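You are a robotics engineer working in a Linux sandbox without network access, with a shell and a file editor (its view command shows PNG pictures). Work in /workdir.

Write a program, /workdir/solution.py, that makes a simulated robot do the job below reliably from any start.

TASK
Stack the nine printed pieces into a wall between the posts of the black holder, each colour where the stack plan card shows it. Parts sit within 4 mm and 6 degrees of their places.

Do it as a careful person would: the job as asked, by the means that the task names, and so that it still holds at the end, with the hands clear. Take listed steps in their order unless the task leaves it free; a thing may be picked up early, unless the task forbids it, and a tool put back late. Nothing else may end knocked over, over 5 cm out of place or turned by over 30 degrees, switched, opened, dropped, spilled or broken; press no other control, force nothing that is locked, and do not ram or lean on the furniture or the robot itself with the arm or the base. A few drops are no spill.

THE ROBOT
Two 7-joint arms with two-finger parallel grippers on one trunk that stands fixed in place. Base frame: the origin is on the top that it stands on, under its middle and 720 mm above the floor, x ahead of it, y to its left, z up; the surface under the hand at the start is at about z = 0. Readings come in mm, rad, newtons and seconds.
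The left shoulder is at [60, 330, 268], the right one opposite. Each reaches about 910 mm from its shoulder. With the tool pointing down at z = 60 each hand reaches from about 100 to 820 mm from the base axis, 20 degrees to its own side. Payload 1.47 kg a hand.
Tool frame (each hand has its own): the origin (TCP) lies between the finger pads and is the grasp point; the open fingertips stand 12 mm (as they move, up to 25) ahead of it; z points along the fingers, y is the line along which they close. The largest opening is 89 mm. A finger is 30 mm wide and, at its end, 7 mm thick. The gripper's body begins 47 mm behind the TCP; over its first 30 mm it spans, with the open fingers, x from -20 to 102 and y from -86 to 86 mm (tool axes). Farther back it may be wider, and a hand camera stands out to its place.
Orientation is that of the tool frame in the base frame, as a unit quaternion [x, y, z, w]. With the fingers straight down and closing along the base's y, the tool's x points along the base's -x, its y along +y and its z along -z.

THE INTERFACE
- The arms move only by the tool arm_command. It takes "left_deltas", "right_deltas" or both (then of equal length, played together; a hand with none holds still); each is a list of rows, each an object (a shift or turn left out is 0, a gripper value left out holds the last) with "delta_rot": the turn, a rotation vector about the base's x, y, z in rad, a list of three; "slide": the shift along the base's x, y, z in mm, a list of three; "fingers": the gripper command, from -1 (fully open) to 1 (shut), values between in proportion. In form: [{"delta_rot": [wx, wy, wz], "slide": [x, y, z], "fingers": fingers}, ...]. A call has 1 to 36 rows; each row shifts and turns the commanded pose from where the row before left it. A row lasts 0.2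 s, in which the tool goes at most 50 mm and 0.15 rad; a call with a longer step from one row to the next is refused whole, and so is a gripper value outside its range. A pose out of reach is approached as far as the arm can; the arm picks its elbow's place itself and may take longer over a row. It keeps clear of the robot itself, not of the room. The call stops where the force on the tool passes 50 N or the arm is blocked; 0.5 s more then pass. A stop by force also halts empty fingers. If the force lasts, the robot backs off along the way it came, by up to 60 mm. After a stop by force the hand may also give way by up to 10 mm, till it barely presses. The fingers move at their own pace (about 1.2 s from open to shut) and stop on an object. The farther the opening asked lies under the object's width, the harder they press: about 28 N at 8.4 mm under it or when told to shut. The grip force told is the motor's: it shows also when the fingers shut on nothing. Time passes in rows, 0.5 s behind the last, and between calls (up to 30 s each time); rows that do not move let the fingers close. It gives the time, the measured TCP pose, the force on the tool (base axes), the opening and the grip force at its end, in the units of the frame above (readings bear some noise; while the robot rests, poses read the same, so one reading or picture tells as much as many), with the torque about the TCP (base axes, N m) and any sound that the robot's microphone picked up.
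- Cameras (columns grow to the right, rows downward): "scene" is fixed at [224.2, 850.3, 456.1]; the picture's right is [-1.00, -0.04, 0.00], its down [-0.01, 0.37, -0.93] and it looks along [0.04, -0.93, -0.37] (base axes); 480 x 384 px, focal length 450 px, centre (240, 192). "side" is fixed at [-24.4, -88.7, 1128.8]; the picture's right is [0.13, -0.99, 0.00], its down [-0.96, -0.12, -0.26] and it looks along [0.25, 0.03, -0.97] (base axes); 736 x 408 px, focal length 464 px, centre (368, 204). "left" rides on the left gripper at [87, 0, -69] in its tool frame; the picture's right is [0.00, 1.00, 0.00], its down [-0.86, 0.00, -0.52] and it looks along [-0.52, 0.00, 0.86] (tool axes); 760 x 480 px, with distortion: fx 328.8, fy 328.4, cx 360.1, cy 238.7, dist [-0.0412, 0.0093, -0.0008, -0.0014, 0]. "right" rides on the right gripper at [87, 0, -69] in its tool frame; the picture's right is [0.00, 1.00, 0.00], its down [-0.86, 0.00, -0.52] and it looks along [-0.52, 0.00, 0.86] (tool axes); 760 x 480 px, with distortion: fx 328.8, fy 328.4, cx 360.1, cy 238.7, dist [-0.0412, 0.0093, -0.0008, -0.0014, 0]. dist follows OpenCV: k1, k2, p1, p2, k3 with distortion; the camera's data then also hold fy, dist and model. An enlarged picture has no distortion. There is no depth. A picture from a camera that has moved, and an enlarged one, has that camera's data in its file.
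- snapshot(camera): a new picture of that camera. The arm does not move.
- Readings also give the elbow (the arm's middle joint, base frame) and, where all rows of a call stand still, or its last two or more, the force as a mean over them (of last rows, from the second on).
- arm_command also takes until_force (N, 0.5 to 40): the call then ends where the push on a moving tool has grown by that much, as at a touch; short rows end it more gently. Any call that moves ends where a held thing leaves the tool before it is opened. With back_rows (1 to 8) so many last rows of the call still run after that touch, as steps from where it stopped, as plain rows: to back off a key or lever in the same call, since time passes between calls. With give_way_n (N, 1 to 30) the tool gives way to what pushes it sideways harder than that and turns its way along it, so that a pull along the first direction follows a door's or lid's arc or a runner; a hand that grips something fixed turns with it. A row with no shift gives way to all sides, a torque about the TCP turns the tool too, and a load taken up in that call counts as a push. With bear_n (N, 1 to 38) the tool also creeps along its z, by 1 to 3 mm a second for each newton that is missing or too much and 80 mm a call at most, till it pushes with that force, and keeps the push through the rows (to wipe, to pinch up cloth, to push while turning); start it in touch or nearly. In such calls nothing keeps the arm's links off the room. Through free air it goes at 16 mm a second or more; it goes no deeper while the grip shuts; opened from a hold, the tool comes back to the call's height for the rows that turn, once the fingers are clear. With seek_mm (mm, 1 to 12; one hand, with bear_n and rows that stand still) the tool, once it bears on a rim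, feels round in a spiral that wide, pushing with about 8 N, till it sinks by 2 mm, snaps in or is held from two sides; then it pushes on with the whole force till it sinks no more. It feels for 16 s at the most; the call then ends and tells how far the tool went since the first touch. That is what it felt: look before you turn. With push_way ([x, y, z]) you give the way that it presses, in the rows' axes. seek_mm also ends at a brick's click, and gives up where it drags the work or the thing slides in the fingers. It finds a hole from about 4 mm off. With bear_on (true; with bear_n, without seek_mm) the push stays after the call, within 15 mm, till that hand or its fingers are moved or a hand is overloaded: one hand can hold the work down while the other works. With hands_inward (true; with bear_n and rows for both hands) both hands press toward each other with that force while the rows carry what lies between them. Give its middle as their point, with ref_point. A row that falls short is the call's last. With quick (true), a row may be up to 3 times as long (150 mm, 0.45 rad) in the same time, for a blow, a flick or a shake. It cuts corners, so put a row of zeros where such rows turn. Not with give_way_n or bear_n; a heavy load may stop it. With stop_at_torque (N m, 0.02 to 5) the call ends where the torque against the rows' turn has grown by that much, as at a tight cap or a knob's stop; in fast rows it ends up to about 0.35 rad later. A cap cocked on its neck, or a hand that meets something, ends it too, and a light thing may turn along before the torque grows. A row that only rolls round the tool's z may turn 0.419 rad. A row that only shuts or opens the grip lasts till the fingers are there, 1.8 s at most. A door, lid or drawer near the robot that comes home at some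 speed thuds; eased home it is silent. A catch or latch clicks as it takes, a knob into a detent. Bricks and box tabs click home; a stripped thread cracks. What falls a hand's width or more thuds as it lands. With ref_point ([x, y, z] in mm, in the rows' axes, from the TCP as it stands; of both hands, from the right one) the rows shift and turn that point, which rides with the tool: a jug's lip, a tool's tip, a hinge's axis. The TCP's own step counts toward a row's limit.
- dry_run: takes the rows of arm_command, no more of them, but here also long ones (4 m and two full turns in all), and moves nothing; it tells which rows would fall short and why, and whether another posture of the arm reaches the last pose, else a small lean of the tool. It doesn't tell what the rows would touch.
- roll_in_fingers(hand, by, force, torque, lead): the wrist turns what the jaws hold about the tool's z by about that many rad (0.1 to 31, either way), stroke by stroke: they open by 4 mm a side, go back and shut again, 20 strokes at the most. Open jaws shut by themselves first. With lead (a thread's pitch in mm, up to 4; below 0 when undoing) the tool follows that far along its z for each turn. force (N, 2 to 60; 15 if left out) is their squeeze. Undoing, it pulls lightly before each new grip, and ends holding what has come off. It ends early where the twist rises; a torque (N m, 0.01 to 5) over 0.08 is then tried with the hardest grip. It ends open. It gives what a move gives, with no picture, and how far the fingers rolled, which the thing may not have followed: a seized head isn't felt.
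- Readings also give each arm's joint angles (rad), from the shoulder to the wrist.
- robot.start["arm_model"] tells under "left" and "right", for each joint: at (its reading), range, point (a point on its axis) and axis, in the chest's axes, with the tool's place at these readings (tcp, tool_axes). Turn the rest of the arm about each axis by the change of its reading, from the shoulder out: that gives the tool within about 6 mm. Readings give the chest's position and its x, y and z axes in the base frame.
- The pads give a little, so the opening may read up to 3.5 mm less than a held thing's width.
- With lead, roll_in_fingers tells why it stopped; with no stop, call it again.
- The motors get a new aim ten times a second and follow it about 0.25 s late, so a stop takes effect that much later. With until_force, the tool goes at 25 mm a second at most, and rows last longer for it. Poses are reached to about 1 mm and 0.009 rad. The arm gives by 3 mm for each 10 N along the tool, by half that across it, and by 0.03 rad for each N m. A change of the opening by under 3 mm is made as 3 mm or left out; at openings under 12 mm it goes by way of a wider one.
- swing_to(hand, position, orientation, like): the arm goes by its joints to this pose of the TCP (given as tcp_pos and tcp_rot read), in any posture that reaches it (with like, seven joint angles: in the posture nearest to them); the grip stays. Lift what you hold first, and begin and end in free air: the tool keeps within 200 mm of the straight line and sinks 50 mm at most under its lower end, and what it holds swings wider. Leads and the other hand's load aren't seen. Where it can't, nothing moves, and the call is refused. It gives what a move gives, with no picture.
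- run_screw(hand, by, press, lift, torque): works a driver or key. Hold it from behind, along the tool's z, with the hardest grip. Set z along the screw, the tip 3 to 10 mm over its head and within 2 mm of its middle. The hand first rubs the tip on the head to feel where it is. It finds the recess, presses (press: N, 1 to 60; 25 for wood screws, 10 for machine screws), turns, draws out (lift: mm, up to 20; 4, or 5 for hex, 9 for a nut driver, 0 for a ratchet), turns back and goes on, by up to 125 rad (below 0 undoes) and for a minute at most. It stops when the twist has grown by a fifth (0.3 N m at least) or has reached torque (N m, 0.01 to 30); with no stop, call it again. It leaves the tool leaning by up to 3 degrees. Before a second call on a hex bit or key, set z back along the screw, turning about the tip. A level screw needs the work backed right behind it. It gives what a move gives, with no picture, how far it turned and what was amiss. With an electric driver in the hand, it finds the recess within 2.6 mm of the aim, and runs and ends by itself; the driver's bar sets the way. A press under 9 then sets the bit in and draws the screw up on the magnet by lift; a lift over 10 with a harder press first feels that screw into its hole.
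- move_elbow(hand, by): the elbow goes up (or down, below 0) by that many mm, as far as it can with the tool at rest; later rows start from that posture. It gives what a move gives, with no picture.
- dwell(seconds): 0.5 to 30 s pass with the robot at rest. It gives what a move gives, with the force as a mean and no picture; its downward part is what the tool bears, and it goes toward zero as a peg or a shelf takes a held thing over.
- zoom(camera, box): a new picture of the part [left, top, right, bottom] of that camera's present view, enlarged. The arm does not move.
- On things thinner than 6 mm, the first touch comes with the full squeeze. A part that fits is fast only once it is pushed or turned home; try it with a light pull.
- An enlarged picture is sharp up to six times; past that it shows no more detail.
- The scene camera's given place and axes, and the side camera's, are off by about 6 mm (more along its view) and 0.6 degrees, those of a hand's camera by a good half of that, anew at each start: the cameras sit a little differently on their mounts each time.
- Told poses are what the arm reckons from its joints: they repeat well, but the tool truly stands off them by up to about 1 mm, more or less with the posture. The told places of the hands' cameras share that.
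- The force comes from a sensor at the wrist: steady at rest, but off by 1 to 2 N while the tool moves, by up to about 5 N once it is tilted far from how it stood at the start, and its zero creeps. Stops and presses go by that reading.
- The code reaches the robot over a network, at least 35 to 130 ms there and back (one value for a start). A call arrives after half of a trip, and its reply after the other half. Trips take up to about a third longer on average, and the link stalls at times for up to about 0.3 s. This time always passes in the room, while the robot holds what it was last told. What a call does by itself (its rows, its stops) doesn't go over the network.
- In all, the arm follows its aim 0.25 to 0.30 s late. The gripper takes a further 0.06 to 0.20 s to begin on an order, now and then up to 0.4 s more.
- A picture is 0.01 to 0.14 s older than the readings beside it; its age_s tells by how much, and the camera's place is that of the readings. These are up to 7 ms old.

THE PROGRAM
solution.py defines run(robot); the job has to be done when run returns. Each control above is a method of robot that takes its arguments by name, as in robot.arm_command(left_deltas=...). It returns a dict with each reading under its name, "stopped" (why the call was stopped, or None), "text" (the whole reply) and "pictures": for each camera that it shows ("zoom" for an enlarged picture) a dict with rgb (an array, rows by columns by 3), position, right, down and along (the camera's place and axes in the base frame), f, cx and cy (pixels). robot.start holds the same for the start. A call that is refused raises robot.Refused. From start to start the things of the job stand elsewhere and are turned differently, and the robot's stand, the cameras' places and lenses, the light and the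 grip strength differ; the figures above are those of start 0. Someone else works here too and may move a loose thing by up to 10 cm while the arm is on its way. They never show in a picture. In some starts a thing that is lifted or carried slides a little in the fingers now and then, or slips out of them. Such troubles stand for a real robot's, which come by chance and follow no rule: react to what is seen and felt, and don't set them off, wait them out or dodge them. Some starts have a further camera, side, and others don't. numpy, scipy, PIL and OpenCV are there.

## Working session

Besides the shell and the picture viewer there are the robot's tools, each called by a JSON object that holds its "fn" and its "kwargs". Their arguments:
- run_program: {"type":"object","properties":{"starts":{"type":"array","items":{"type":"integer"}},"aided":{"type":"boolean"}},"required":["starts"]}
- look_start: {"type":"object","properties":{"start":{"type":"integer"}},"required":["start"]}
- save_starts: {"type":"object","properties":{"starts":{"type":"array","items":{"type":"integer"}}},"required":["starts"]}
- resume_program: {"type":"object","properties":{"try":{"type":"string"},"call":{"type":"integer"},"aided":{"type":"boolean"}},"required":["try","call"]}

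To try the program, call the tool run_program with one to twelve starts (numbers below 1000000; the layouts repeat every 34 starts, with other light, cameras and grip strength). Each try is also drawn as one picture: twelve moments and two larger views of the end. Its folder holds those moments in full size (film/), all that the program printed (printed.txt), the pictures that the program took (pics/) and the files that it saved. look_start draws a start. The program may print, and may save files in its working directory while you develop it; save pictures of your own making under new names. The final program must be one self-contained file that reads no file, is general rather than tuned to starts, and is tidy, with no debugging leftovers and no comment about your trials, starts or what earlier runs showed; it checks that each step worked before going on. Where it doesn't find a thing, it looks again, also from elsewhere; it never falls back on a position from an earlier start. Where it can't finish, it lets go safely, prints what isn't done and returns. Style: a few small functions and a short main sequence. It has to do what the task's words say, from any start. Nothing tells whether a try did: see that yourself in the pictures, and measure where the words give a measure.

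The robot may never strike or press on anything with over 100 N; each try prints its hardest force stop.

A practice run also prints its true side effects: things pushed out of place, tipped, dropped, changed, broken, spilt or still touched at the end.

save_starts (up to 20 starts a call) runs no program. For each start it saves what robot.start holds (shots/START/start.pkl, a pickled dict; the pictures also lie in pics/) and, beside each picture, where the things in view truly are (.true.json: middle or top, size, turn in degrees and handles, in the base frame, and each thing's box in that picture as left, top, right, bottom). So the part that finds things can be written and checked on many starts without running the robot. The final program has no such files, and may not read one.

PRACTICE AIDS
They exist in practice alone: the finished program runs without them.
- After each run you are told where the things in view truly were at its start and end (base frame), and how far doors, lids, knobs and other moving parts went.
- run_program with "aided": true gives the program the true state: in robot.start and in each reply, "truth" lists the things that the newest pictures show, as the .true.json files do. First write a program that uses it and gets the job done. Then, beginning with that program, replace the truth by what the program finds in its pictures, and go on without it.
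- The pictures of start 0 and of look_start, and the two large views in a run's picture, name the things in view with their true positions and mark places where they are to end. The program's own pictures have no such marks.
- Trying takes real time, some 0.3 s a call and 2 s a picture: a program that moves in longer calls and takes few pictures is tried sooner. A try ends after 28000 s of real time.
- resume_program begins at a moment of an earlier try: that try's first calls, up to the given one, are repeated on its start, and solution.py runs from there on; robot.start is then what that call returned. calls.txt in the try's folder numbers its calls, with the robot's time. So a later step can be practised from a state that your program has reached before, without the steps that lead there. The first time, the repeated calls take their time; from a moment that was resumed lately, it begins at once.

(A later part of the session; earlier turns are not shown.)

```bash
cd /workdir && cat parts/e_*.py
```

```text
# ---------------------------------------------------------------- what is known of the scene

SEATED = 3.2, 4.5       # mm and degrees from its place within which a piece counts as seated


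class Scene:
    def __init__(self, robot):
        readings = dict(robot.start)
        self.arms = [Arm(robot, name, readings) for name in ("left", "right")]
        self.card, self.holder = Thing("white", CARD), Thing("black", HOLDER)
        self.pieces = []
        self.area = None        # the part of the table that things were seen to stand on
        self.random = np.random.default_rng(0)

    def other(self, arm):
        return self.arms[arm is self.arms[0]]

    def furniture(self):
        known = [] if self.card.pose is None else [grown(self.card.solids, 7), placed(self.card.pose, BACK_WALL)]
        return join(grown(MAST, 8), *known)

    def wall(self):
        return [self.holder] + [piece for piece in self.pieces if piece.seated]

    def things(self, *without):
        return join(*[thing.solids for thing in [self.holder, *self.pieces] if thing not in without])

    def obstacles(self, arm, piece=None, other_at_home=False):
        other = self.other(arm)
        body = grown(other.solids(other.home if other_at_home else other.posture), 10)
        return join(TABLE, self.furniture(), self.things(piece), body)

    def view(self, picture, arm=None):
        blockers = grown(join(MAST, *[each.solids(each.posture) for each in self.arms]), 3)
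        blockers = blockers[length(blockers[:, :3, 3] - picture["position"]) > 60]
        if arm is None:
            return View(picture, table_colour(picture["rgb"]), blockers)
        if np.any(picture.get("dist", 0)):
            arm.woods.append(table_colour(picture["rgb"]))
        return View(picture, np.median(arm.woods, 0), blockers, arm.mount)

    def snapshot(self, arm, focus=None):
        """A view from a hand's camera, enlarged to the solids in focus if there are any."""
        if focus is None:
            return self.view(arm.call("snapshot", camera=arm.name)["pictures"][arm.name], arm)
        pixels = arm.first_view.project(apply(arm.first_view.pose @ inverse(arm.pose @ arm.camera), corners(focus).reshape(-1, 3)))
        bounds = np.clip([pixels.min(0) - 15, pixels.max(0) + 15], 0, arm.first_view.size).astype(int)
        return self.view(arm.call("zoom", camera=arm.name, box=bounds.ravel().tolist())["pictures"]["zoom"], arm)

    def is_in_slot(self, piece, distance, degrees):
        return any(is_near(twin, self.holder.pose @ piece.slot, distance, degrees) for twin in piece.pose @ symmetries(piece.shape))

    def around(self, *things):
        """The solids that may hide some things."""
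        return join(self.furniture(), self.things(*things, *[piece for piece in self.pieces if not piece.found]))

    def free_pieces(self):
        return [piece for piece in self.pieces if all(arm.load is not piece for arm in self.arms)]

    def track(self, view, piece):
        """Brings a piece's pose up to date with a view; tells whether the view shows it."""
        others, pose = self.around(piece), None
        if piece.pose is not None and view.overlooks(piece.pose[:3, 3]):
            count = support([view], piece, others)[1]
            share, pose = best_fit([view], piece, [piece.pose] * (count > 30), ON_TABLE, others)
            piece.found &= count < 50 or share > 0.45
            pose = pose if share > 0.68 else None
        if pose is None:
            pose = find_piece(view, piece, others)
        if pose is not None:
            piece.pose, piece.found = pose, True
        return pose is not None

    def watch(self, view):
        """Tracks all loose pieces, and returns those that the view shows."""
        return [piece for piece in self.free_pieces() if not piece.seated and self.track(view, piece)]

    def fit_wall(self, views, arm=None):
        """Fits the cameras, the pieces in the holder and an arm's load to the views, and notes which pieces are seated."""
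        pieces = [piece for piece in self.free_pieces() if self.is_in_slot(piece, 10, 15)]
        freedoms = {piece: freedom(piece.pose, IN_WALL) if piece.seated else ANYHOW / 6 for piece in pieces}
        freedoms[self.holder] = FIXED
        if arm:
            freedoms[arm.load] = freedom(arm.pose, SLIPPED if len(views) > 1 else IN_FINGERS)
        adjust(views, freedoms, self.around(*freedoms), (5, 3, 2, 1.5, 1.5), ARM_ERROR)
        if arm:
            arm.hold = inverse(arm.pose) @ arm.load.pose
        for piece in pieces:
            share, count = support(views, piece, self.around(piece))
            shown = (share - 0.6) * count > (-8 if piece.seated else 5)
            piece.found, piece.seated = shown or piece.seated, shown and self.is_in_slot(piece, *SEATED)


# ---------------------------------------------------------------- travelling

def swing_is_clear(arm, first, last, gaps, end_gaps):
    """Whether the straight way between two postures is free and one that swing_to takes."""
    shares = np.linspace(0, 1, int(length((last - first) * (2, 2, 2, 2, 1, 1, 0.5)) / 0.05) + 3)
    postures = first + np.outer(shares, last - first)
    spots = arm.tools(postures)[:, :3, 3]
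    straight = spots[0] + np.outer(shares, spots[-1] - spots[0])
    if length(spots - straight).max() > 160 or spots[:, 2].min() < straight[:, 2].min() - 35:
        return False
    ramp = np.arange(len(shares)) - 1.5
    return (gaps(postures) > np.minimum(12, np.minimum(end_gaps[0] + ramp, end_gaps[1] + ramp[::-1]))).all()


def waypoints(scene, arm, ends, count=60):
    """Postures above and around two ends, and between them with the arm drawn in."""
    near = np.tile(ends, (count // 2, 1))
    offsets = scene.random.uniform((-110, -110, 20), (110, 110, 220), (count, 3))
    offsets[:6] = np.outer(np.repeat((60, 130, 220), 2), (0, 0, 1))
    near = arm.solve(frame(offsets) @ arm.tools(near), near)[0]
    between = ends[0] + scene.random.random((count, 7)) * (ends[1] - ends[0]) + scene.random.normal(0, 0.2, (count, 7))
    between[:, 1:6] += scene.random.random((count, 1)) * ((-0.5, 0, 2, 0, 1.6) - between[:, 1:6])
    return np.clip(np.vstack([near, between]), arm.low + 0.1, arm.high - 0.1)


def shortest_route(costs, is_clear):
    """The cheapest row of nodes from the first to the second whose legs all prove clear, or None."""
    checked = set()
    for _ in range(250):
        before, route = dijkstra(costs, indices=0, return_predecessors=True)[1], [1]
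        if before[1] < 0:
            break
        while route[0]:
            route.insert(0, before[route[0]])
        for leg in zip(route, route[1:]):
            if leg not in checked and not is_clear(list(leg)):
                costs[leg] = 0
                costs[leg[0]] *= 1.01
                costs[:, leg[1]] *= 1.01
                break
            checked.add(leg)
        else:
            return route
    return None


def find_way(scene, arm, goal):
    """Postures to swing through to the goal, above all that lies on the table."""
    carried = join(fingers(arm.opening, arm.opening), placed(arm.hold, grown(arm.load.shape, 3)) if arm.load else join())
    obstacles = join(placed(shift(z=CUBE), TABLE), scene.obstacles(arm, arm.load))
    gaps = partial(arm.clearance, carried=carried, obstacles=obstacles)
    ends = np.array([arm.posture, goal])
    for _ in range(3):
        nodes = waypoints(scene, arm, ends)
        nodes = np.vstack([ends, nodes[gaps(nodes) > 15]])
        room = gaps(nodes)
        costs = abs(nodes[:, None] - nodes).max(2) + 0.3 * length(nodes[:, None] - nodes) + 1
        route = shortest_route(costs, lambda leg: swing_is_clear(arm, *nodes[leg], gaps, room[leg]))
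        if route:
            return nodes[route[1:]]
    raise Trouble(f"the {arm.name} arm has no free way")


def travel(scene, arm, goal):
    """Swings an arm, with the piece that it holds, to a posture."""
    if abs(arm.posture - goal).max() < 0.3 and is_near(arm.pose, arm.tools(goal[None])[0], 3, 1.5):
        return
    for posture in find_way(scene, arm, goal):
        stopped = arm.swing(posture)
        if stopped:
            raise Trouble(f"the {arm.name} arm was stopped: {stopped}")


def choose_home(scene, arm):
    """A folded posture in which an arm waits: turned outward if the room allows, else facing the holder."""
    toward = scene.holder.pose[:3, 3] - arm.shoulder
    postures = np.linspace((np.arctan2(toward[1], toward[0]), -0.75, 0, 2.35, 0, 1.55, 0),
                           (1.6 * arm.side, -0.4, 0, 2.15, 0, 1.4, 0), 20) * (arm.axes[0, 2], 1, 1, 1, 1, 1, 1)
    gaps = arm.clearance(postures, fingers(0, WIDE_OPEN), scene.furniture())
    return postures[-1 if gaps[5:].min() > 15 else gaps.argmax()]


def make_room(scene, arm):
    other = scene.other(arm)
    travel(scene, other, other.home)


def viewpoint(scene, arm, targets, sides, obstacles, count=1500):
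    """The cost and the posture of a clear view of the targets, from as near one of the sides as may be."""
    sides = unit(np.array(sides))
    toward = unit(scene.random.choice(sides, count) + scene.random.normal(size=(count, 3)) * scene.random.random((count, 1)))
    right = unit(np.cross(toward, scene.random.normal(size=(count, 3))))
    distance = scene.random.triangular(320, 340, 600, count)
    cameras = frame(targets.mean(0) + distance[:, None] * toward, np.stack([right, np.cross(right, toward), -toward], 2))
    hidden = np.mean([ray_length(target, toward, join(obstacles, arm.column)) < distance for target in targets], 0)
    postures, strain = arm.solve(cameras @ inverse(arm.camera))
    costs = 12 * (1 - (toward @ sides.T).max(1) + hidden) + distance / 100 + strain + 0.5 * abs(postures - arm.posture).max(1)
    costs[(toward[:, 2] < 0.25) | (arm.tools(postures)[:, 2, 3] < 150)] = np.inf
    left = np.flatnonzero(costs < np.inf)
    if len(left):
        costs[left[arm.clearance(postures[left], fingers(0, WIDE_OPEN), grown(obstacles, 15)) <= 15]] = np.inf
    return costs.min(), postures[costs.argmin()]


def look_at(scene, target, arms, side=(0, 0, 1)):
    """A view of a point by the best placed of the given arms."""
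    options = [(*viewpoint(scene, arm, target[None], [side], scene.obstacles(arm, other_at_home=True)), arm) for arm in arms]
    cost, posture, arm = min(options, key=itemgetter(0))
    if cost == np.inf:
        raise Trouble("no hand can look there")
    make_room(scene, arm)
    travel(scene, arm, posture)
    arm.set_opening(WIDE_OPEN)
    arm.call("dwell", seconds=0.5)
    return scene.snapshot(arm)


# ---------------------------------------------------------------- planning the handling

GRIP = np.dtype([("pose", float, (4, 4)), ("width", float), ("cost", float)])
BACK_OFF, LIFT = 70.0, 50.0


@dataclass
class Move:
    """One pick and place; a target of None is the piece's slot in the wall."""
    cost: float
    arm: Arm
    grip: np.void
    target: np.ndarray = None


def make_grips(shape):
    """The tool poses, in a piece's frame, in which both pads bear squarely on it."""
    found, cells = [], shape[:, :3, 3]
    pad = grid(np.linspace(-13, 13, 7), [0], np.linspace(-12, 21, 9))
    rim = np.r_[pad, grid((-19, 19), [0], range(-44, 29, 8)), grid((-9, 0, 9), [0], (28, -24, -44))]
    for axis, base in enumerate((turn("z", 90), frame(), turn("x", 90))):
        for angle in range(0, 360, 15):
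            tools = base @ turn("y", angle) @ frame(grid(np.arange(-42, 43, 3.5), [0], np.arange(-54, 20, 3)))
            across = [k for k in range(3) if k != axis]
            over = (abs(apply(tools, rim)[:, :, None, across] - cells[:, across]) < CUBE / 2 + 0.5).all(-1)
            low, high = np.where(over, cells[:, axis], 99).min(2), np.where(over, cells[:, axis], -99).max(2)
            bears = ((low == low.min(1)[:, None]) & (high == high.max(1)[:, None]) & over.any(2))[:, :len(pad)]
            grips, share = np.zeros(len(tools), GRIP), bears.mean(1)
            middle = (apply(tools, pad) * bears[..., None]).mean(1) / np.maximum(share, 0.01)[:, None]
            tools[:, axis, 3] = (low.min(1) + high.max(1)) / 2
            grips["pose"], grips["width"] = tools, high.max(1) - low.min(1) + CUBE
            grips["cost"] = 0.6 / np.maximum(share, 0.01) + length(middle[:, across]) / 25
            clear = apply(inverse(tools), corners(shape).reshape(-1, 3))[..., 2].min(1) > -38
            found.append(grips[clear & (share > 0.22) & (grips["width"] < 60)])
    grips = np.concatenate(found * 2)
    grips["pose"][len(grips) // 2:] @= turn("z", 180)
    return grips


def finger_room(grips):
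    narrow, wide = (fingers(width, width + PLAY) for width in (CUBE, CUBE + PITCH))
    return np.where((grips["width"] > 40)[:, None, None, None], wide, narrow)


def rated(grips, pose, obstacles=join(), tilt_cost=1.0):
    """Those grips that leave the hand free with the piece at a pose, with their costs raised to suit."""
    tilt = np.degrees(np.arccos(np.clip(-(pose @ grips["pose"])[:, 2, 2], -1, 1)))
    grips, tilt = grips[tilt < 65], tilt[tilt < 65]
    hands = join(*[placed(pose @ grips["pose"], solids) for solids in (HAND, finger_room(grips))])
    lowest = hands[..., 2, 3] - (abs(hands[..., 2, :3]) * (hands[..., 4, :3] - hands[..., 4, 3:])).sum(-1)
    above = (lowest - hands[..., 4, 3]).min(1) > 3
    grips, gaps = grips[above], clearance(hands[above], obstacles, 10.0)
    grips["cost"] += tilt_cost * (tilt[above] / 45) ** 2 + 4 / np.maximum(gaps, 1)
    return grips[gaps > 2.5]


def varied(grips, each=2):
    """The best few grips of each direction."""
    grips = grips[np.argsort(grips["cost"])]
    _, kinds = np.unique(np.rint(grips["pose"][:, :3, :3] * 19.3).astype(int), axis=0, return_inverse=True)
    return grips[sorted(index for kind in set(kinds) for index in np.flatnonzero(kinds == kind)[:each])]


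def way_out(scene, piece, in_wall):
    """The shifts that take a held piece from its place into free air."""
    if not in_wall:
        return [shift(z=LIFT)]
    cubes = apply(piece.slot, piece.shape[:, :3, 3])
    near = [cube[2] for other in scene.pieces if other.seated and other is not piece
            for cube in apply(other.slot, other.shape[:, :3, 3]) if abs(cube[0] - cubes[:, 0]).min() < 1.5 * PITCH]
    rise = max(near, default=0) + PITCH + 12 - cubes[:, 2].min()
    aside = -8 * np.sign(piece.slot[0, 3])
    return [frame(scene.holder.pose[:3, :3] @ step) for step in ((0, 0, rise), (aside, 0, rise), (aside, -60, rise + 10))]


def strain_at(scene, arm, piece, poses, grips, in_wall=False, margin=0):
    """The cost for an arm of coming to, holding and leaving a piece at these poses; infinite where it can't."""
    obstacles = grown(scene.obstacles(arm, piece, other_at_home=True)[1:], margin)
    tools, room = poses @ grips["pose"], finger_room(grips)
    goals = [tools, tools @ shift(z=-BACK_OFF), tools @ shift(z=-BACK_OFF / 3), shift(z=100) @ tools @ shift(z=-BACK_OFF)]
    goals += [step @ tools for step in way_out(scene, piece, in_wall)[::2]]
    postures, costs = arm.solve(tools) if len(grips) else (None, np.zeros(0))
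    for goal in goals:
        left = np.flatnonzero(costs < np.inf)
        if len(left):
            reached, strain = arm.solve(goal[left], postures[left])
            gaps = arm.clearance(reached, room[left], obstacles)
            costs[left] = np.maximum(costs[left], np.where(gaps > 2, strain + 12 / np.maximum(gaps, 2), np.inf))
    return costs + np.maximum(length(tools[:, :2, 3] - arm.shoulder[:2]) - 420, 0) / 150


def holds(scene, piece, pose, grips, in_wall=False):
    """The moves, still without a target, in which an arm can hold the piece at a pose."""
    grips = varied(grips)
    return [Move(cost + grip["cost"], arm, grip) for arm in scene.arms
            for grip, cost in zip(grips, strain_at(scene, arm, piece, pose, grips, in_wall)) if cost < np.inf]


def free_places(scene, piece, count=1000):
    """Random poses on the table with room for a piece, and a cost for lying far off the direct way."""
    spots = apply(scene.holder.pose, grid(range(-480, 481, 20), range(-300, 201, 20), [0]))
    spots = spots[scene.area.find_simplex(spots[:, :2]) >= 0]
    fixed = join(scene.furniture(), scene.things(piece), *[arm.column for arm in scene.arms])
    spots = spots[clearance(placed(frame(spots), box((-58, -58, -58), (58, 58, 130), 58)), fixed) > 5]
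    spots = scene.random.choice(spots, count)
    detour = length(spots - piece.pose[:3, 3]) + length(spots - (scene.holder.pose @ piece.slot)[:3, 3])
    return frame(spots) @ turn("z", scene.random.uniform(0, 360, count)), detour / 600


def tried_at(scene, piece, moves, places, costs):
    """Draws one of the moves for each place, the cheap ones more often, and adds its cost there."""
    own = np.array([move.cost for move in moves])
    drawn = scene.random.choice(len(moves), len(places), p=softmax(-0.7 * own))
    costs, grips = costs + own[drawn], np.array([move.grip for move in moves], GRIP)[drawn]
    for arm in scene.arms:
        mine = np.array([move.arm is arm for move in moves])[drawn] & (costs < np.inf)
        costs[mine] += strain_at(scene, arm, piece, places[mine], grips[mine], margin=15)
    return [moves[index] for index in drawn], costs


def moved_grip(twin, grip):
    return np.array((twin @ grip["pose"], grip["width"], grip["cost"]), GRIP)[()]


def plan_regrip(scene, piece, picks, sequels):
    """The best move that sets a piece down so that one of the moves listed for that rest can follow."""
    best = Move(np.inf, None, None)
    for (rest, lean), lasts in zip(rests(piece.shape), sequels):
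        firsts = [replace(move, grip=moved_grip(twin, move.grip), target=twin) for twin in symmetries(piece.shape)
                  if lasts for move in holds(scene, piece, piece.pose, rated(picks, rest @ twin))]
        if firsts:
            places, costs = free_places(scene, piece)
            firsts, costs = tried_at(scene, piece, firsts, places @ rest, costs + 0.06 / lean ** 2)
            lasts, costs = tried_at(scene, piece, lasts, places @ rest, costs)
            costs += [0.7 * (first.arm is not last.arm) for first, last in zip(firsts, lasts)]
            if costs.min() < best.cost:
                first, place = firsts[costs.argmin()], places[costs.argmin()] @ rest
                best = Move(costs.min(), first.arm, moved_grip(inverse(first.target), first.grip), place @ first.target)
    return best if best.arm else None


def plan_direct(scene, piece, ends, fixed, limit):
    """The best move that takes a piece, as it stands, into the wall with one of the given grips."""
    slot, options = scene.holder.pose @ piece.slot, []
    for pose in piece.pose @ symmetries(piece.shape):
        for move in holds(scene, piece, pose, rated(ends, pose, fixed)):
            strain = strain_at(scene, move.arm, piece, slot, move.grip[None], True)[0]
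            if move.grip["cost"] + strain < limit:
                options.append((move.cost + strain, move, pose))
    if not options:
        return None
    _, move, piece.pose = min(options, key=itemgetter(0))
    return move


def any_move(scene, grips):
    return [Move(grip["cost"], arm, grip) for grip in varied(grips) for arm in scene.arms]


def plan_stacking(scene, piece, grips):
    """The next move for a piece: into the wall, else to where it is one or two new grips away from it."""
    fixed, slot = join(scene.furniture(), scene.things(piece)), scene.holder.pose @ piece.slot
    poses = [rest for rest, _ in rests(piece.shape)]
    ends = rated(grips[abs(grips["pose"][:, 1, 1]) > 0.9], slot, fixed, 2.0)
    into_wall = [holds(scene, piece, slot, rated(ends, rest), True) for rest in poses]
    limit = min((move.cost for moves in into_wall for move in moves), default=0) + 4
    into_wall = [[move for move in moves if move.cost < limit] for moves in into_wall]
    picks = rated(grips, piece.pose, fixed)
    move = plan_direct(scene, piece, ends, fixed, limit + 1) or plan_regrip(scene, piece, picks, into_wall)
    if not move and any(into_wall):
        leading = np.concatenate([rated(grips, rest) for rest, moves in zip(poses, into_wall) if moves])
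        move = plan_regrip(scene, piece, picks, [any_move(scene, rated(leading, rest)) for rest in poses])
    return move


def plan_clearing(scene, piece, grips):
    """A move that takes a piece to any free place on the table."""
    picks = rated(grips, piece.pose, join(scene.furniture(), scene.things(piece)))
    return plan_regrip(scene, piece, picks, [any_move(scene, rated(grips, rest)) for rest, _ in rests(piece.shape)])


def plan_move(scene, doubt):
    """The piece to move next and its move. Pieces in the way of the one whose turn it is go first.
    The more doubt, the more the choice of grips varies."""
    piece, *later = dropwhile(attrgetter("seated"), scene.pieces)
    above_holder = placed(scene.holder.pose, box((-140, -20, 0), (140, 20, 300)))
    in_way = [other for other in later if clearance(other.solids[None], above_holder)[0] < 0]
    near = [other for other in later if length(other.pose[:3, 3] - piece.pose[:3, 3]) < 150]
    for plan, chosen in ([(plan_clearing, other) for other in sorted(in_way, key=lambda other: -other.pose[2, 3])[:1]]
                         or [(plan_stacking, piece), (plan_clearing, piece), *[(plan_clearing, other) for other in near]]):
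        grips = make_grips(chosen.shape)
        grips["cost"] += doubt * scene.random.random(len(grips))
        move = plan(scene, chosen, grips)
        if move:
            return chosen, move
    raise Trouble(f"no hand can move the {chosen.colour} piece")


def plan_put_down(scene, arm):
    """The best pose on the table for the piece in a hand, as it is held."""
    piece, grips = arm.load, np.array([(inverse(arm.hold), arm.opening, 0)], GRIP)
    options = [(np.inf, None)]
    for rest, lean in rests(piece.shape):
        for grip in rated(grips, rest):
            places, costs = free_places(scene, piece, 400)
            _, costs = tried_at(scene, piece, [Move(grip["cost"], arm, grip)], places @ rest, costs + 0.06 / lean ** 2)
            options.append((costs.min(), places[costs.argmin()] @ rest))
    cost, target = min(options, key=itemgetter(0))
    if cost == np.inf:
        raise Trouble("there is no place to put it down")
    return target
```

```bash
cd /workdir && cat parts/f_*.py
```

```text
# ---------------------------------------------------------------- looking round

def find_fixtures(scene, pictures):
    """Finds the card and the holder, drawing the hands in and turning them until both are seen."""
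    views = [scene.view(picture) for picture in pictures.values()]
    for inward, angle in ((60, 30), (0, -60), (0, 90), (0, -120), (0, 60)):
        scene.card.pose = find_card(views)
        scene.holder.pose = None if scene.card.pose is None else find_holder(views, scene.card)
        if scene.holder.pose is not None:
            return views
        for arm in scene.arms:
            x, y = inward * unit(arm.shoulder[:2] - arm.pose[:2, 3])
            arm.slide(shift(x, y, inward / 2) @ arm.pose @ turn("z", angle))
            views.append(scene.snapshot(arm))
    raise Trouble("the card and the holder were not both found")


def building_order(plan):
    """The pieces, each after all that lie below it; else wide ones first, and from the middle outward."""
    waiting, order = [piece_from_plan(colour, plan) for colour in COLOURS], []
    while waiting:
        done = np.isin(plan, [piece.colour for piece in order])
        ready = [piece for piece in waiting if (done | (plan == piece.colour))[:-1][plan[1:] == piece.colour].all()]
        if not ready:
            raise Trouble("the plan cannot be stacked from above")
        order.append(min(ready, key=lambda piece: abs(piece.slot[0, 3]) - 10 * np.ptp(piece.shape[:, 0, 3])))
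        waiting.remove(order[-1])
    return order


def learn_plan(scene, views):
    for _ in range(5):
        plan = read_plan(views, scene.card)
        if plan is not None:
            return building_order(plan)
        face = scene.card.pose @ CARD_FACE @ frame(card_cells().mean(0))
        views = [look_at(scene, face[:3, 3], scene.arms, (0, 0, 0.5) - face[:3, 1])]
        pose = find_card(views)
        scene.card.pose = scene.card.pose if pose is None else pose
    raise Trouble("the card could not be read")


def calibrate(scene, arm):
    """Finds how a hand's camera truly sits, and the holder's exact pose, from views from three sides."""
    for _ in range(3):
        views, seen = [], set()
        for side in ((-0.8, 0, 1), (0, -0.5, 1), (0.8, 0, 1)):
            views.append(look_at(scene, scene.holder.pose[:3, 3], [arm], scene.holder.pose[:3, :3] @ side))
            seen.update(scene.watch(views[-1]))
        pose = find_holder(views, scene.card)
        if pose is not None:
            scene.holder.pose = pose
            things = [scene.holder] + [piece for piece in scene.pieces if piece in seen and piece.found]
            mount = adjust(views, dict.fromkeys(things, ON_TABLE), scene.furniture(), (12, 9, 6, 4, 3, 2, 1.5, 1.5),
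                           ARM_ERROR, MOUNT_ERROR)
            if support(views, scene.holder, scene.around(scene.holder))[0] > 0.7:
                arm.mount = arm.mount @ mount
                return
    raise Trouble(f"the {arm.name} hand's camera does not find the holder")


def search(scene):
    """Looks where missing pieces were last, then round the table, until every piece is found."""
    last = [piece.pose[:3, 3] for piece in scene.pieces if piece.pose is not None and not piece.found]
    places = [(-260, 0, 0), (260, 0, 0), (0, -100, 0), (-380, -120, 0), (380, -120, 0), (0, 80, 0), (-330, 130, 0), (330, 130, 0)]
    for place in 2 * last + list(apply(scene.holder.pose, np.array(places))):
        if not all(piece.found for piece in scene.pieces):
            with suppress(Trouble):
                scene.watch(look_at(scene, place, scene.arms, (*scene.random.uniform(-0.4, 0.4, 2), 1)))
    missing = [piece.colour for piece in scene.pieces if not piece.found]
    if missing:
        raise Trouble("not found: " + ", ".join(missing))


def inspect_wall(scene):
    """Looks at the wall from the front and from above, and notes which pieces are seated."""
    middle = (scene.holder.pose @ shift(z=60))[:3, 3]
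    views = [look_at(scene, middle, scene.arms, scene.holder.pose[:3, :3] @ side) for side in ((0, -1, 0.7), (0, 0.5, 1))]
    for _ in range(2):
        scene.fit_wall(views)


def survey(scene, pictures):
    views = find_fixtures(scene, pictures)
    for arm in scene.arms:
        arm.home = choose_home(scene, arm)
    scene.pieces = learn_plan(scene, views)
    for arm in scene.arms:
        calibrate(scene, arm)
    search(scene)
    feet = corners(join(scene.things(), scene.card.solids)).reshape(-1, 3)[:, :2]
    scene.area = Delaunay(np.vstack([feet, *[arm.shoulder[:2] for arm in scene.arms]]))


# ---------------------------------------------------------------- handling

def come_near(scene, arm, tool, first):
    """Travels to a first pose, in a posture from which the tool pose is reached."""
    posture, strain = arm.solve(first[None], arm.solve(tool[None])[0])
    if np.isinf(strain[0]):
        raise Trouble("out of reach")
    travel(scene, arm, posture[0])


def lift(scene, arm, least):
    """Raises the held piece straight up till it is clear of everything."""
    heights = np.arange(least, 170, 10.0)
    gaps = clearance(placed(shift(z=heights), arm.load.solids), join(grown(TABLE, CUBE), scene.things(arm.load)))
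    arm.slide(shift(z=heights[np.argmax(gaps > 12)]) @ arm.aim, 12)


def let_go(arm, opening):
    arm.load = None
    arm.set_opening(opening)
    arm.slide(arm.aim @ shift(z=-BACK_OFF), 15)


def confirm(scene, arm, piece):
    """Looks whether a loose piece is where it is taken to be."""
    expected, piece.seated = piece.pose, False
    piece.found = piece in scene.watch(scene.snapshot(arm))
    if not piece.found or not is_near(expected, piece.pose, 9, 9):
        raise Trouble(f"the {piece.colour} piece is not where it was expected")


def hand_is_free(scene, piece, tool, width):
    hand = placed(tool[None], join(HAND, fingers(width, width + PLAY)))
    return clearance(hand, join(TABLE, scene.things(piece)))[0] > 0


def pick(scene, piece, arm, grip):
    make_room(scene, arm)
    come_near(scene, arm, piece.pose @ grip["pose"], piece.pose @ grip["pose"] @ shift(z=-BACK_OFF))
    arm.set_opening(grip["width"] + PLAY)
    confirm(scene, arm, piece)
    tool = piece.pose @ grip["pose"]
    if not hand_is_free(scene, piece, tool, grip["width"]):
        raise Trouble(f"something lies too near the {piece.colour} piece")
    blocked = arm.slide(tool @ shift(z=10 - BACK_OFF)) or arm.slide(tool, 4, until_force=5)
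    if not blocked:
        arm.set_opening(0)
    if blocked or abs(arm.opening + 1 - grip["width"]) > 3:
        let_go(arm, grip["width"] + PLAY)
        piece.found = False
        raise Trouble(f"the grip missed the {piece.colour} piece")
    squared = inverse(grip["pose"])
    arm.load, arm.hold = piece, nudged(squared, difference(squared, inverse(arm.pose) @ piece.pose) * (1, 0, 1, 0, 1, 0))
    lift(scene, arm, LIFT)


def check_hold(scene, arm, views):
    """Finds how the held piece now lies in the fingers."""
    piece, others = arm.load, scene.around(arm.load)
    x, z, angle = grid((0, -7, 7), (0, 7, -7, 14), (0, -12, 12, -24, 24)).T
    share, pose = best_fit(views, piece, [piece.pose], freedom(arm.pose, IN_FINGERS), others)
    if share < 0.88:
        slips = arm.pose @ shift(x, 0, z) @ turn("y", angle) @ arm.hold
        share, pose = max((share + 0.04, pose), best_fit(views, piece, slips, freedom(arm.pose, SLIPPED), others), key=itemgetter(0))
    if share > 0.6:
        piece.pose, arm.hold = pose, inverse(arm.pose) @ pose
    return share > 0.6


def carry(arm, pose, pace, force=4):
    """Takes the held piece straight toward a pose till it touches something; tells whether it did."""
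    return arm.slide(pose @ inverse(arm.hold), pace, until_force=force)


def set_on_table(scene, arm, target):
    piece, above = arm.load, shift(z=LIFT) @ target
    come_near(scene, arm, target @ inverse(arm.hold), above @ inverse(arm.hold))
    for _ in range(4):
        view = scene.snapshot(arm)
        check_hold(scene, arm, [view])
        if is_near(piece.pose, target, 6, 3):
            break
        scene.watch(view)
        if (clearance(placed(target[None], piece.shape), scene.things(piece))[0] < 10
                or not hand_is_free(scene, piece, target @ inverse(arm.hold), arm.opening)):
            raise Trouble(f"the {piece.colour} piece cannot be set down as planned")
        if not carry(arm, shift(z=8) @ target, 5):
            carry(arm, shift(z=-8) @ target, 1.5, 3)
    let_go(arm, arm.opening + PLAY)
    piece.pose = target
    confirm(scene, arm, piece)


def post_watcher(scene, arm):
    """Brings the other hand, if it can get there, to where it sees the held piece go into the wall.
    Returns the arms that see it."""
    watcher, piece, slot = scene.other(arm), arm.load, scene.holder.pose @ arm.load.slot
    lowered = arm.solve(slot @ inverse(arm.hold) @ shift(z=(0, -BACK_OFF)), arm.posture)[0]
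    obstacles = join(scene.obstacles(watcher, piece), *[grown(arm.solids(posture), 10) for posture in lowered])
    targets = apply(np.array([piece.pose, slot]), piece.shape[:, :3, 3]).reshape(-1, 3)
    for height in (0.5, 1, 2):
        cost, posture = viewpoint(scene, watcher, targets, grid([0], (-1, 1), [height]) @ slot[:3, :3].T, obstacles)
        with suppress(Trouble):
            if cost < np.inf:
                travel(scene, watcher, posture)
                watcher.set_opening(WIDE_OPEN)
                return [arm, watcher]
    return [arm]


def measure_wall(scene, arms):
    """Measures the wall, and the piece that the first arm holds, with the cameras of the given arms."""
    arm, seated = arms[0], scene.wall()[1:]
    arm.call("dwell", seconds=0.5)
    focus = join(scene.holder.solids, arm.load.solids if arm.load else join())
    views = [scene.snapshot(arm)] + [scene.snapshot(watcher, focus) for watcher in arms[1:]]
    scene.fit_wall(views)
    if arm.load and not check_hold(scene, arm, views):
        raise Trouble(f"the {arm.load.colour} piece lies askew in the fingers")
    scene.fit_wall(views, arm if arm.load else None)
    if not all(piece.seated for piece in seated):
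        raise Trouble("the wall has changed")


def best_entry(scene, piece):
    """The shift along the wall that keeps a piece clearest of its neighbours, and the height at which it comes to rest."""
    wall, slot = join(*[thing.solids for thing in scene.wall()]), scene.holder.pose @ piece.slot
    offsets, heights = np.arange(-3, 3.01, 0.1), np.arange(2, -3, -0.2)
    way = join(*[placed(shift(z=height), piece.shape) for height in (6, 30, 55)])
    offset = offsets[np.argmax(clearance(placed(slot @ shift(offsets), way), grown(wall, -1), 2.8) - 0.05 * abs(offsets))]
    touches = clearance(placed(slot @ shift(offset, 0, heights), grown(piece.shape, (-2, 0, 0, 0))), wall) < 0
    return offset, heights[touches].max(initial=heights[-1])


def check_way_in(scene, arm):
    """Makes sure that the arm can still seat its piece, as that now lies in the fingers."""
    piece, tool = arm.load, scene.holder.pose @ arm.load.slot @ inverse(arm.hold)
    postures, strain = arm.solve(np.array([frame(), *way_out(scene, piece, True)]) @ tool, arm.posture)
    gaps = arm.clearance(postures, fingers(CUBE, CUBE + PLAY), scene.obstacles(arm, piece))
    if strain.max() == np.inf or gaps.min() < 0:
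        raise Trouble(f"the {piece.colour} piece has slid too far in the fingers")


def set_in_wall(scene, arm):
    piece, slot = arm.load, scene.holder.pose @ arm.load.slot
    above, beside, before = (step @ slot for step in way_out(scene, piece, True))
    come_near(scene, arm, slot @ inverse(arm.hold), before @ inverse(arm.hold))
    arms = post_watcher(scene, arm)
    measure_wall(scene, arms)
    check_way_in(scene, arm)
    if carry(arm, before, 5) or carry(arm, beside, 5) or carry(arm, above @ shift(best_entry(scene, piece)[0]), 3):
        raise Trouble(f"the {piece.colour} piece met something above the wall")
    measure_wall(scene, arms)
    for force, aside in ((3, 0), (4, 0), (5, 1), (5, -1), (8, 0)):
        check_way_in(scene, arm)
        offset, height = best_entry(scene, piece)
        carry(arm, slot @ shift(offset + aside, 0, piece.pose[2, 3] - slot[2, 3] + 3), 3, 10)
        if not carry(arm, slot @ shift(offset + aside, 0, height + 2), 3, force):
            carry(arm, slot @ shift(z=height + 1), 1, 3)
            carry(arm, slot @ shift(z=height - 4), 1, 3)
        measure_wall(scene, arms)
        if scene.is_in_slot(piece, 2.5, 3):
            let_go(arm, CUBE + PLAY)
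            measure_wall(scene, arms)
            break
    if not piece.seated:
        raise Trouble(f"the {piece.colour} piece did not go into its place")
    make_room(scene, arm)


def put_down(scene, arm):
    lift(scene, arm, 10)
    make_room(scene, arm)
    check_hold(scene, arm, [scene.snapshot(arm)])
    set_on_table(scene, arm, plan_put_down(scene, arm))


# ---------------------------------------------------------------- the job

def take_stock(scene):
    """Empties the hands and finds out anew where everything is."""
    for arm in scene.arms:
        if arm.load:
            put_down(scene, arm)
    if any(scene.is_in_slot(piece, 10, 15) for piece in scene.pieces):
        inspect_wall(scene)
    search(scene)


def move_next_piece(scene, doubt):
    search(scene)
    piece, move = plan_move(scene, doubt)
    pick(scene, piece, move.arm, move.grip)
    if move.target is None:
        set_in_wall(scene, move.arm)
    else:
        set_on_table(scene, move.arm, move.target)


def build_wall(scene):
    """Moves pieces till a last look finds them all seated, or till too many steps in a row have failed."""
    failures = 0
    for _ in range(90):
        try:
            if failures or all(piece.seated for piece in scene.pieces):
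                take_stock(scene)
                if all(piece.seated for piece in scene.pieces):
                    return
            move_next_piece(scene, failures)
            failures = 0
        except Trouble as trouble:
            failures += 1
            if failures > 7:
                raise
            print("Trying again:", trouble)
    raise Trouble("too many steps were needed")


def clear_hands(scene):
    for arm in scene.arms:
        with suppress(Trouble):
            if arm.load:
                put_down(scene, arm)
        with suppress(Trouble):
            if arm.load:
                carry(arm, shift(z=-arm.load.pose[2, 3]) @ arm.load.pose, 5)
                let_go(arm, arm.opening + PLAY)
    for arm in 2 * scene.arms:
        with suppress(Trouble):
            travel(scene, arm, arm.home)


def run(robot):
    scene = Scene(robot)
    try:
        survey(scene, robot.start["pictures"])
        build_wall(scene)
        print("The wall is built as the card shows it.")
    except Trouble as trouble:
        left = ", ".join(piece.colour for piece in scene.pieces if not piece.seated) or "all"
        print(f"Not done: {trouble}. Pieces not seen in their places: {left}.")
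    clear_hands(scene)
```

```bash
cd /workdir && cat dev/debug.py dev/lib.py dev/show.py dev/ed.py; ls runs runs/012* 
```

```text
# ================================================================ DEV ONLY
import pickle as _pk, time as _tm, traceback as _tb, sys as _sys, copy as _cp
np.set_printoptions(precision=2,suppress=True,linewidth=200)
_LOG=[];_S={};_T0=_tm.time();_F=open('trace.txt','w')
def _p(*a): print(*a,file=_F,flush=True)
def _d(a,b):
    g=difference(a,b);return np.r_[g[:3],np.degrees(g[3:])]
def _where(): return '/'.join(f.name for f in _tb.extract_stack() if f.name in globals() and not f.name.startswith('_') and f.name not in('run','build_wall','move_next_piece'))
_call=Arm.call
def _c(self,control,**a):
    n=self.name
    try: r=_call(self,control,**a)
    except Trouble as e:
        _S['n']=_S.get('n',0)+1;_p('  #%d %s %s TROUBLE %s'%(_S['n'],n,control,e),'' if isinstance(e,Refusal) else self.readings['text'][:300].replace('\n',' '));raise
    if control in('snapshot','zoom'):
        sc=_S['scene'];pic=dict(list(r['pictures'].values())[0]);pic['rgb']=cv2.imencode('.png',pic['rgb'])[1]
        _LOG.append(dict(where=_where(),arm=n,pic=pic,truth=r.get('truth'),mount=self.mount,wood=np.median(self.woods,0),card=sc.card.pose,holder=sc.holder.pose,piece=_S.get('piece'),
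            readings={k:v for k,v in self.readings.items() if k.startswith(('left_','right_'))},pieces={p.colour:(p.pose,p.seated) for p in sc.pieces},found={p.colour:p.found for p in sc.pieces},hold=None,n=_S.get('n',0)+1,loads={a.name:(a.load.colour,a.hold) for a in sc.arms if a.load}))
        _p('  #%d pic %d %s %s'%(_S.get('n',0)+1,len(_LOG)-1,control,_where()))
    else: _p('  #%d %s %s t=%.0f/%.0f w=%.1f F=%s %s'%(_S.get('n',0)+1,n,control,r['time_s'],_tm.time()-_T0,self.opening,np.array(r[n+'_wrist_force']),r['stopped'] or ''),r.get('sound') or r.get('sounds') or '')
    _S['n']=_S.get('n',0)+1
    return r
Arm.call=_c
_slide=Arm.slide
def _s(self,goal,*a,**k):
    d=_d(self.pose,goal);r=_slide(self,goal,*a,**k);_p('      slide',d[:3],'err',_d(goal,self.pose));return r
Arm.slide=_s
_init=Scene.__init__
def _i(self,robot): _init(self,robot);_S['scene']=self
Scene.__init__=_i
def _wrap(name,before=None,after=None):
    f=globals()[name]
    def _g(*a,**k):
        if before: before(*a,**k)
        r=f(*a,**k)
        if after: after(r,*a,**k)
        return r
    globals()[name]=_g
_tilt=lambda T:round(np.degrees(np.arccos(-T[2,2]*.999999)))
def _pm(r,sc,*a):
    p,m=r;_S.update(piece=p.colour,p=p)
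    _p('PLAN',p.colour,m.arm.name,'cost %.1f'%m.cost,'at',p.pose[:3,3],'tilt',_tilt(p.pose@m.grip['pose']),'w %d'%m.grip['width'],'->',*(('wall',_tilt(m.grip['pose'])) if m.target is None else (m.target[:3,3],_tilt(m.target@m.grip['pose']))))
_wrap('plan_move',None,_pm)
_wrap('check_hold',lambda sc,arm,v:_S.update(h=arm.hold),lambda r,sc,arm,v:_p('      HOLD' if is_near(_S['h'],arm.hold,4,3) and r else '      SLIP',r,_d(_S['h'],arm.hold),'%.2f %d'%support(v,arm.load,sc.around(arm.load))))
_wrap('calibrate',None,lambda r,sc,arm:_p('MOUNT',arm.name,_d(np.eye(4),arm.mount),'holder',_d(np.eye(4),sc.holder.pose)))
def _centre(p):
    cc=corners(p.shape).reshape(-1,3);return apply(p.pose,(cc.min(0)+cc.max(0))[None]/2)[0]
def _mw(r,sc,arms):
    tr={t['name'].split()[0]:t for e in _LOG[-2:] for t in e['truth'] or []};p=_S['p']
    _p('      MEASURE',len(arms),'slot off',_d(p.slot,inverse(sc.holder.pose)@p.pose),'vs truth',(_centre(p)-tr[p.colour]['centre'])@sc.holder.pose[:3,:3] if p.colour in tr else '')
_wrap('measure_wall',None,_mw)
_fw=Scene.fit_wall
def _f(sc,views,*a):
    _fw(sc,views,*a);_p('      wall',*['%s%s %.2f/%d'%(p.colour[:3],'' if p.seated else '?' if p.found else '!',*support(views,p,sc.around(p))) for p in sc.pieces if sc.is_in_slot(p,10,15)])
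Scene.fit_wall=_f
_wrap('inspect_wall',None,lambda r,sc:[_p('      INSPECT',t.colour,_d(t.slot,inverse(sc.holder.pose)@t.pose)) for t in sc.wall()[1:]])
_wrap('best_entry',None,lambda r,sc,p:_p('      entry',np.array(r)))
_print=print
def print(*a,**k):
    _print(*a,**k)
    if 'file' not in k: _p('PRINT',*a)
_run=run
def run(robot):
    try: _run(robot)
    except Exception: _tb.print_exc(file=_sys.stdout)
    finally:
        _pk.dump(_LOG,open('log.pkl','wb'));print('real %.0f s, cpu %.0f s, %d pictures'%(_tm.time()-_T0,_tm.process_time(),len(_LOG)))
import pickle,time,sys,json,glob,os
os.environ['OMP_NUM_THREADS']=os.environ['OPENBLAS_NUM_THREADS']='1'
_f=f'/tmp/sol_{os.getpid()}.py'
open(_f,'w').write(''.join(open(f).read() for f in sorted(glob.glob('/workdir/parts/[a-z]_*.py'))))
exec(compile(open(_f).read(),_f,'exec'))
np.set_printoptions(precision=1,suppress=True,linewidth=170)
PAL=np.array([[180,100,255],[0,0,255],[0,128,255],[0,255,255],[0,200,0],[160,160,0],[255,60,0],[160,0,120],[255,255,255],[0,0,0],[90,110,130]],'u1')
PLAN=np.array([[dict(P='purple',T='teal',O='orange',K='pink',G='green',R='red',B='blue',W='white',Y='yellow')[c] for c in r] for r in['PTTTTOOOK','PPGRROKKK','PBGGRRWYY','BBBGWWWYY']])
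def xyh(T): return np.r_[T[:2,3],np.degrees(np.arctan2(T[1,0],T[0,0]))]
def truth(s):
    th={}
    for f in glob.glob(f'/workdir/shots/{s}/pics/*.true.json'):
        for t in json.load(open(f))['things']: th[t['name'].split()[0]]=t
    return th
def true_pose(pc,t):
    cc=corners(pc.shape).reshape(-1,3)
    return shift(*t['centre'][:2],13.5)@turn('z',t['yaw'])@turn('x',-90)@frame(-(cc.min(0)+cc.max(0))/2)
class Fake:
    class Refused(Exception): pass
    def __init__(s,start): s.start=start; s.swings=0; s.t=0
    def swing_to(s,hand,position,orientation,like):
        s.swings+=1
        return {'stopped':None,hand+'_tcp_pos':position,hand+'_tcp_rot':orientation,hand+'_joint angles':like}
_fw=find_way
def find_way(scene,arm,goal):
    try: return _fw(scene,arm,goal)
    except Trouble:
        piece=arm.load;carried=join(fingers(arm.opening, arm.opening), placed(arm.hold, grown(arm.load.shape, 3)) if arm.load else join())
        o=scene.other(arm)
        obs=dict(table=placed(shift(z=CUBE),TABLE),card=grown(scene.card.solids,7),wall=placed(scene.card.pose,BACK_WALL),mast=grown(MAST,8),things=scene.things(piece),other=grown(o.solids(o.posture),10),none=join())
        for q in(arm.posture,goal): print('   ',arm.name,q,arm.tools(q[None])[0,:3,3],{n:int(c) for n,ob in obs.items() if (c:=arm.clearance(q[None],carried,ob)[0])<20})
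        raise
def D(a,b):
    g=difference(a,b);return np.r_[g[:3],np.degrees(g[3:])]
class Log:
    def __init__(s,n,st='*'):
        s.dir=glob.glob(f'/workdir/runs/{int(n):03d}_start{st}')[0];s.L=pickle.load(open(s.dir+'/log.pkl','rb'))
        s.sc=Scene(Fake(pickle.load(open('/workdir/shots/0/start.pkl','rb'))));s.sc.pieces=building_order(PLAN);s.P={p.colour:p for p in s.sc.pieces}
    def at(s,i):
        e=s.L[i];sc=s.sc;sc.arms[0].readings.update(e['readings']);arm=s.arm=sc.arms[e['arm']=='right'];arm.mount=e['mount'];arm.woods=[e['wood']]*9
        sc.card.pose,sc.holder.pose=e['card'],e['holder']
        for c,(T,se) in e['pieces'].items(): s.P[c].pose,s.P[c].seated=T,se
        s.piece=s.P.get(e['piece']);s.e=e
        if e['hold'] is not None: s.piece.pose=arm.pose@e['hold']
        for c,f in e.get('found',{}).items(): s.P[c].found=f
        for a in sc.arms: c,a.hold=e.get('loads',{}).get(a.name,(None,None));a.load=s.P.get(c)
        s.pic=dict(e['pic'],rgb=cv2.imdecode(e['pic']['rgb'],1));s.truth={t['name'].split()[0]:t for t in e['truth'] or []}
        return sc.view(s.pic,arm)
def draw(v,things,k=2,gamma=.6,crop=None,others=join()):
    im=cv2.resize((255*np.clip(v.rgb[...,::-1]/255,0,1)**gamma).astype('u1'),None,fx=k,fy=k,interpolation=cv2.INTER_CUBIC)
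    for t in things:
        if t.pose is None: continue
        pts,n,off,noise=edge_offsets(v,t,join(others,*[o.solids for o in things if o is not t]),1.5)
        for u,o,z in zip((v.project(pts)+.5)*k-.5,off,noise): cv2.circle(im,tuple(np.rint(u*8).astype(int).tolist()),10,((255,255,255) if t.colour!='white' else (255,0,0)) if abs(o)<2*z else (0,0,0) if o!=o else (0,0,255),-1,cv2.LINE_AA,3)
    return im if crop is None else im[int(crop[1]*k):int(crop[3]*k),int(crop[0]*k):int(crop[2]*k)]
def sheet(ims,cols,f='/workdir/dev/m.png'):
    h=max(i.shape[0] for i in ims);w=max(i.shape[1] for i in ims);ims=[np.pad(i,((0,h-i.shape[0]),(0,w-i.shape[1]),(0,0))) for i in ims]
    while len(ims)%cols: ims.append(0*ims[0])
    cv2.imwrite(f,np.vstack([np.hstack(ims[i:i+cols]) for i in range(0,len(ims),cols)]))
def centre(p):
    cc=corners(p.shape).reshape(-1,3);return apply(p.pose,(cc.min(0)+cc.max(0))[None]/2)[0]
from lib import *
# show.py run start cols scale idx...
g=Log(sys.argv[1],sys.argv[2]);ims=[]
idx=[i for a in sys.argv[5:] for i in ([j for j,e in enumerate(g.L) if a in e['where']] if a[0].isalpha() else range(int(a.split('-')[0]),int(a.split('-')[-1])+1))]
for i in idx:
    v=g.at(i);im=cv2.resize((255*np.clip(v.rgb[...,::-1]/255,0,1)**.8).astype('u1'),None,fx=float(sys.argv[4]),fy=float(sys.argv[4]),interpolation=cv2.INTER_AREA)
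    cv2.putText(im,f"{i} {g.e['where'][-22:]}",(4,im.shape[0]-6),0,.5,(255,255,255),1);ims.append(im)
sheet(ims,int(sys.argv[3]))
def sub(f,a,b,n=1):
    import glob;f=glob.glob('/workdir/parts/'+f+'_*.py')[0] if len(f)==1 else f
    s=open(f).read(); assert s.count(a)>=1,(f,a); assert n==0 or s.count(a)==n,(f,a,s.count(a)); open(f,'w').write(s.replace(a,b))
def put(f,name,text):
    """replace a top-level def/class or a method (name with leading 4 spaces) by text"""
    import glob,re;f=glob.glob('/workdir/parts/'+f+'_*.py')[0] if len(f)==1 else f
    L=open(f).read().split('\n');ind=len(name)-len(name.lstrip())
    i=[k for k,l in enumerate(L) if re.match(' '*ind+'(def|class) '+name.strip()+r'\b',l)];assert len(i)==1,(name,i);i=i[0];j=i+1
    while j<len(L) and (not L[j].strip() or L[j].startswith(' '*(ind+1))): j+=1
    while not L[j-1].strip(): j-=1
    if not text.strip():
        while j<len(L) and not L[j].strip(): j+=1
    L[i:j]=text.strip('\n').split('\n') if text.strip() else [];open(f,'w').write('\n'.join(L))
runs:
003_start0
004_start0
005_start0
007_start0
008_start0
008_start4
009_start0
010_start0
010_start3
010_start4
011_start0
011_start1
011_start10
011_start11
011_start2
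011_start3
011_start4
011_start5
011_start6
011_start7
011_start8
011_start9
012_start11
012_start14

runs/012_start11:
calls.txt
film
film.png
log.pkl
pics
printed.txt
solution.py
trace.txt

runs/012_start14:
calls.txt
film
film.png
log.pkl
pics
printed.txt
solution.py
trace.txt
```

```bash
cd /workdir && grep -n -B22 -A12 "cannot be set" runs/012_start14/trace.txt | cut -c1-200; df -h . | tail -1; du -sh runs
```

```text
360-  #221 left swing_to t=388/533 w=43.5 F=[ 0.2  0.  -0.2]  
361-  #222 left swing_to t=392/536 w=43.5 F=[0.6 0.2 0. ]  
362-  #223 right swing_to t=396/539 w=88.8 F=[-1.3 -0.6  0.5]  
363-  #224 right arm_command t=398/540 w=43.2 F=[-1.5 -0.5  0.4]  
364-  #225 pic 53 snapshot pick/confirm
365-  #226 right arm_command t=399/543 w=43.2 F=[-1.3 -0.4  0.6]  
366-      slide [-0.34  7.68 -7.19] err [-0.66  0.22 -0.11 -0.14 -0.09  0.18]
367-  #227 right arm_command t=402/545 w=43.2 F=[-1.7 -0.6  0.9]  
368-      slide [ -2.02  42.12 -42.32] err [ 0.42 -0.22  0.22 -0.18 -0.06  0.1 ]
369-  #228 right arm_command t=404/546 w=27.2 F=[-1.8 -0.1  1.2]  
370-  #229 right arm_command t=406/548 w=27.2 F=[-1.7 -0.1 -0.1]  
371-      slide [ 0.68  0.12 49.58] err [ 0.22 -0.22  0.42  0.36  0.14  0.09]
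372-  #230 right swing_to t=408/551 w=27.2 F=[-1.7 -0.5  0.4]  
373-  #231 right swing_to t=411/554 w=27.2 F=[-1.  -0.5 -0.5]  
374-  #232 pic 54 snapshot set_on_table
375-      HOLD True [-1.36  0.74  0.23  0.16 -0.21 -0.13] 0.87 62
376-  #233 right arm_command t=416/564 w=27.2 F=[-1.  -0.1 -0.3]  
377-      slide [  1.47  -0.73 -42.67] err [ 0.13  0.03  0.17  0.15  0.12 -0.09]
378-  #234 right arm_command t=419/567 w=27.2 F=[-0.7 -0.2  0.6] stopped in row 8 (right hand): the force on the tool changed by as much as was asked; the commanded pose now lies on the row's line, as
379-      slide [ -0.13  -0.03 -16.17] err [ 0.93 -0.47  7.87  0.15  0.12 -0.09]
380-  #235 pic 55 snapshot set_on_table
381-      SLIP True [-1.8  -0.38  4.44  0.06  6.99 -0.03] 0.88 64
382:PRINT Trying again: the pink piece cannot be set down as planned
383-  #236 right arm_command t=423/575 w=27.2 F=[-1.1  0.  -0.7]  
384-      slide [ 0.  0. 50.] err [-0.8 -0.1  0.1  0.   0.   0. ]
385-  #237 pic 56 snapshot take_stock/put_down
386-      HOLD True [ 0.05 -0.2   0.13 -0.03 -0.23  0.03] 0.87 61
387-  #238 right swing_to t=430/587 w=27.2 F=[-1.5 -0.3  0.2]  
388-  #239 pic 57 snapshot take_stock/put_down/set_on_table
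389-      SLIP True [ 1.37 -0.4  -4.15  0.04 -7.66 -0.06] 0.91 56
390-  #240 right arm_command t=436/596 w=27.2 F=[-1.6 -0.6  0.5]  
391-      slide [  0.44  -1.52 -44.56] err [ 0.06 -0.38  0.16 -0.25 -0.32  0.18]
392-  #241 right arm_command t=438/599 w=27.2 F=[-1.7 -0.5  1.4] stopped in row 8 (right hand): the force on the tool changed by as much as was asked; the commanded pose now lies on the row's line, as
393-      slide [ -0.06   0.38 -16.16] err [ 0.26 -0.48  7.06 -0.07  0.03  0.17]
394-  #242 pic 58 snapshot take_stock/put_down/set_on_table
/dev/vda        252G  3.5G   78G   5% /
1.8G	runs
```

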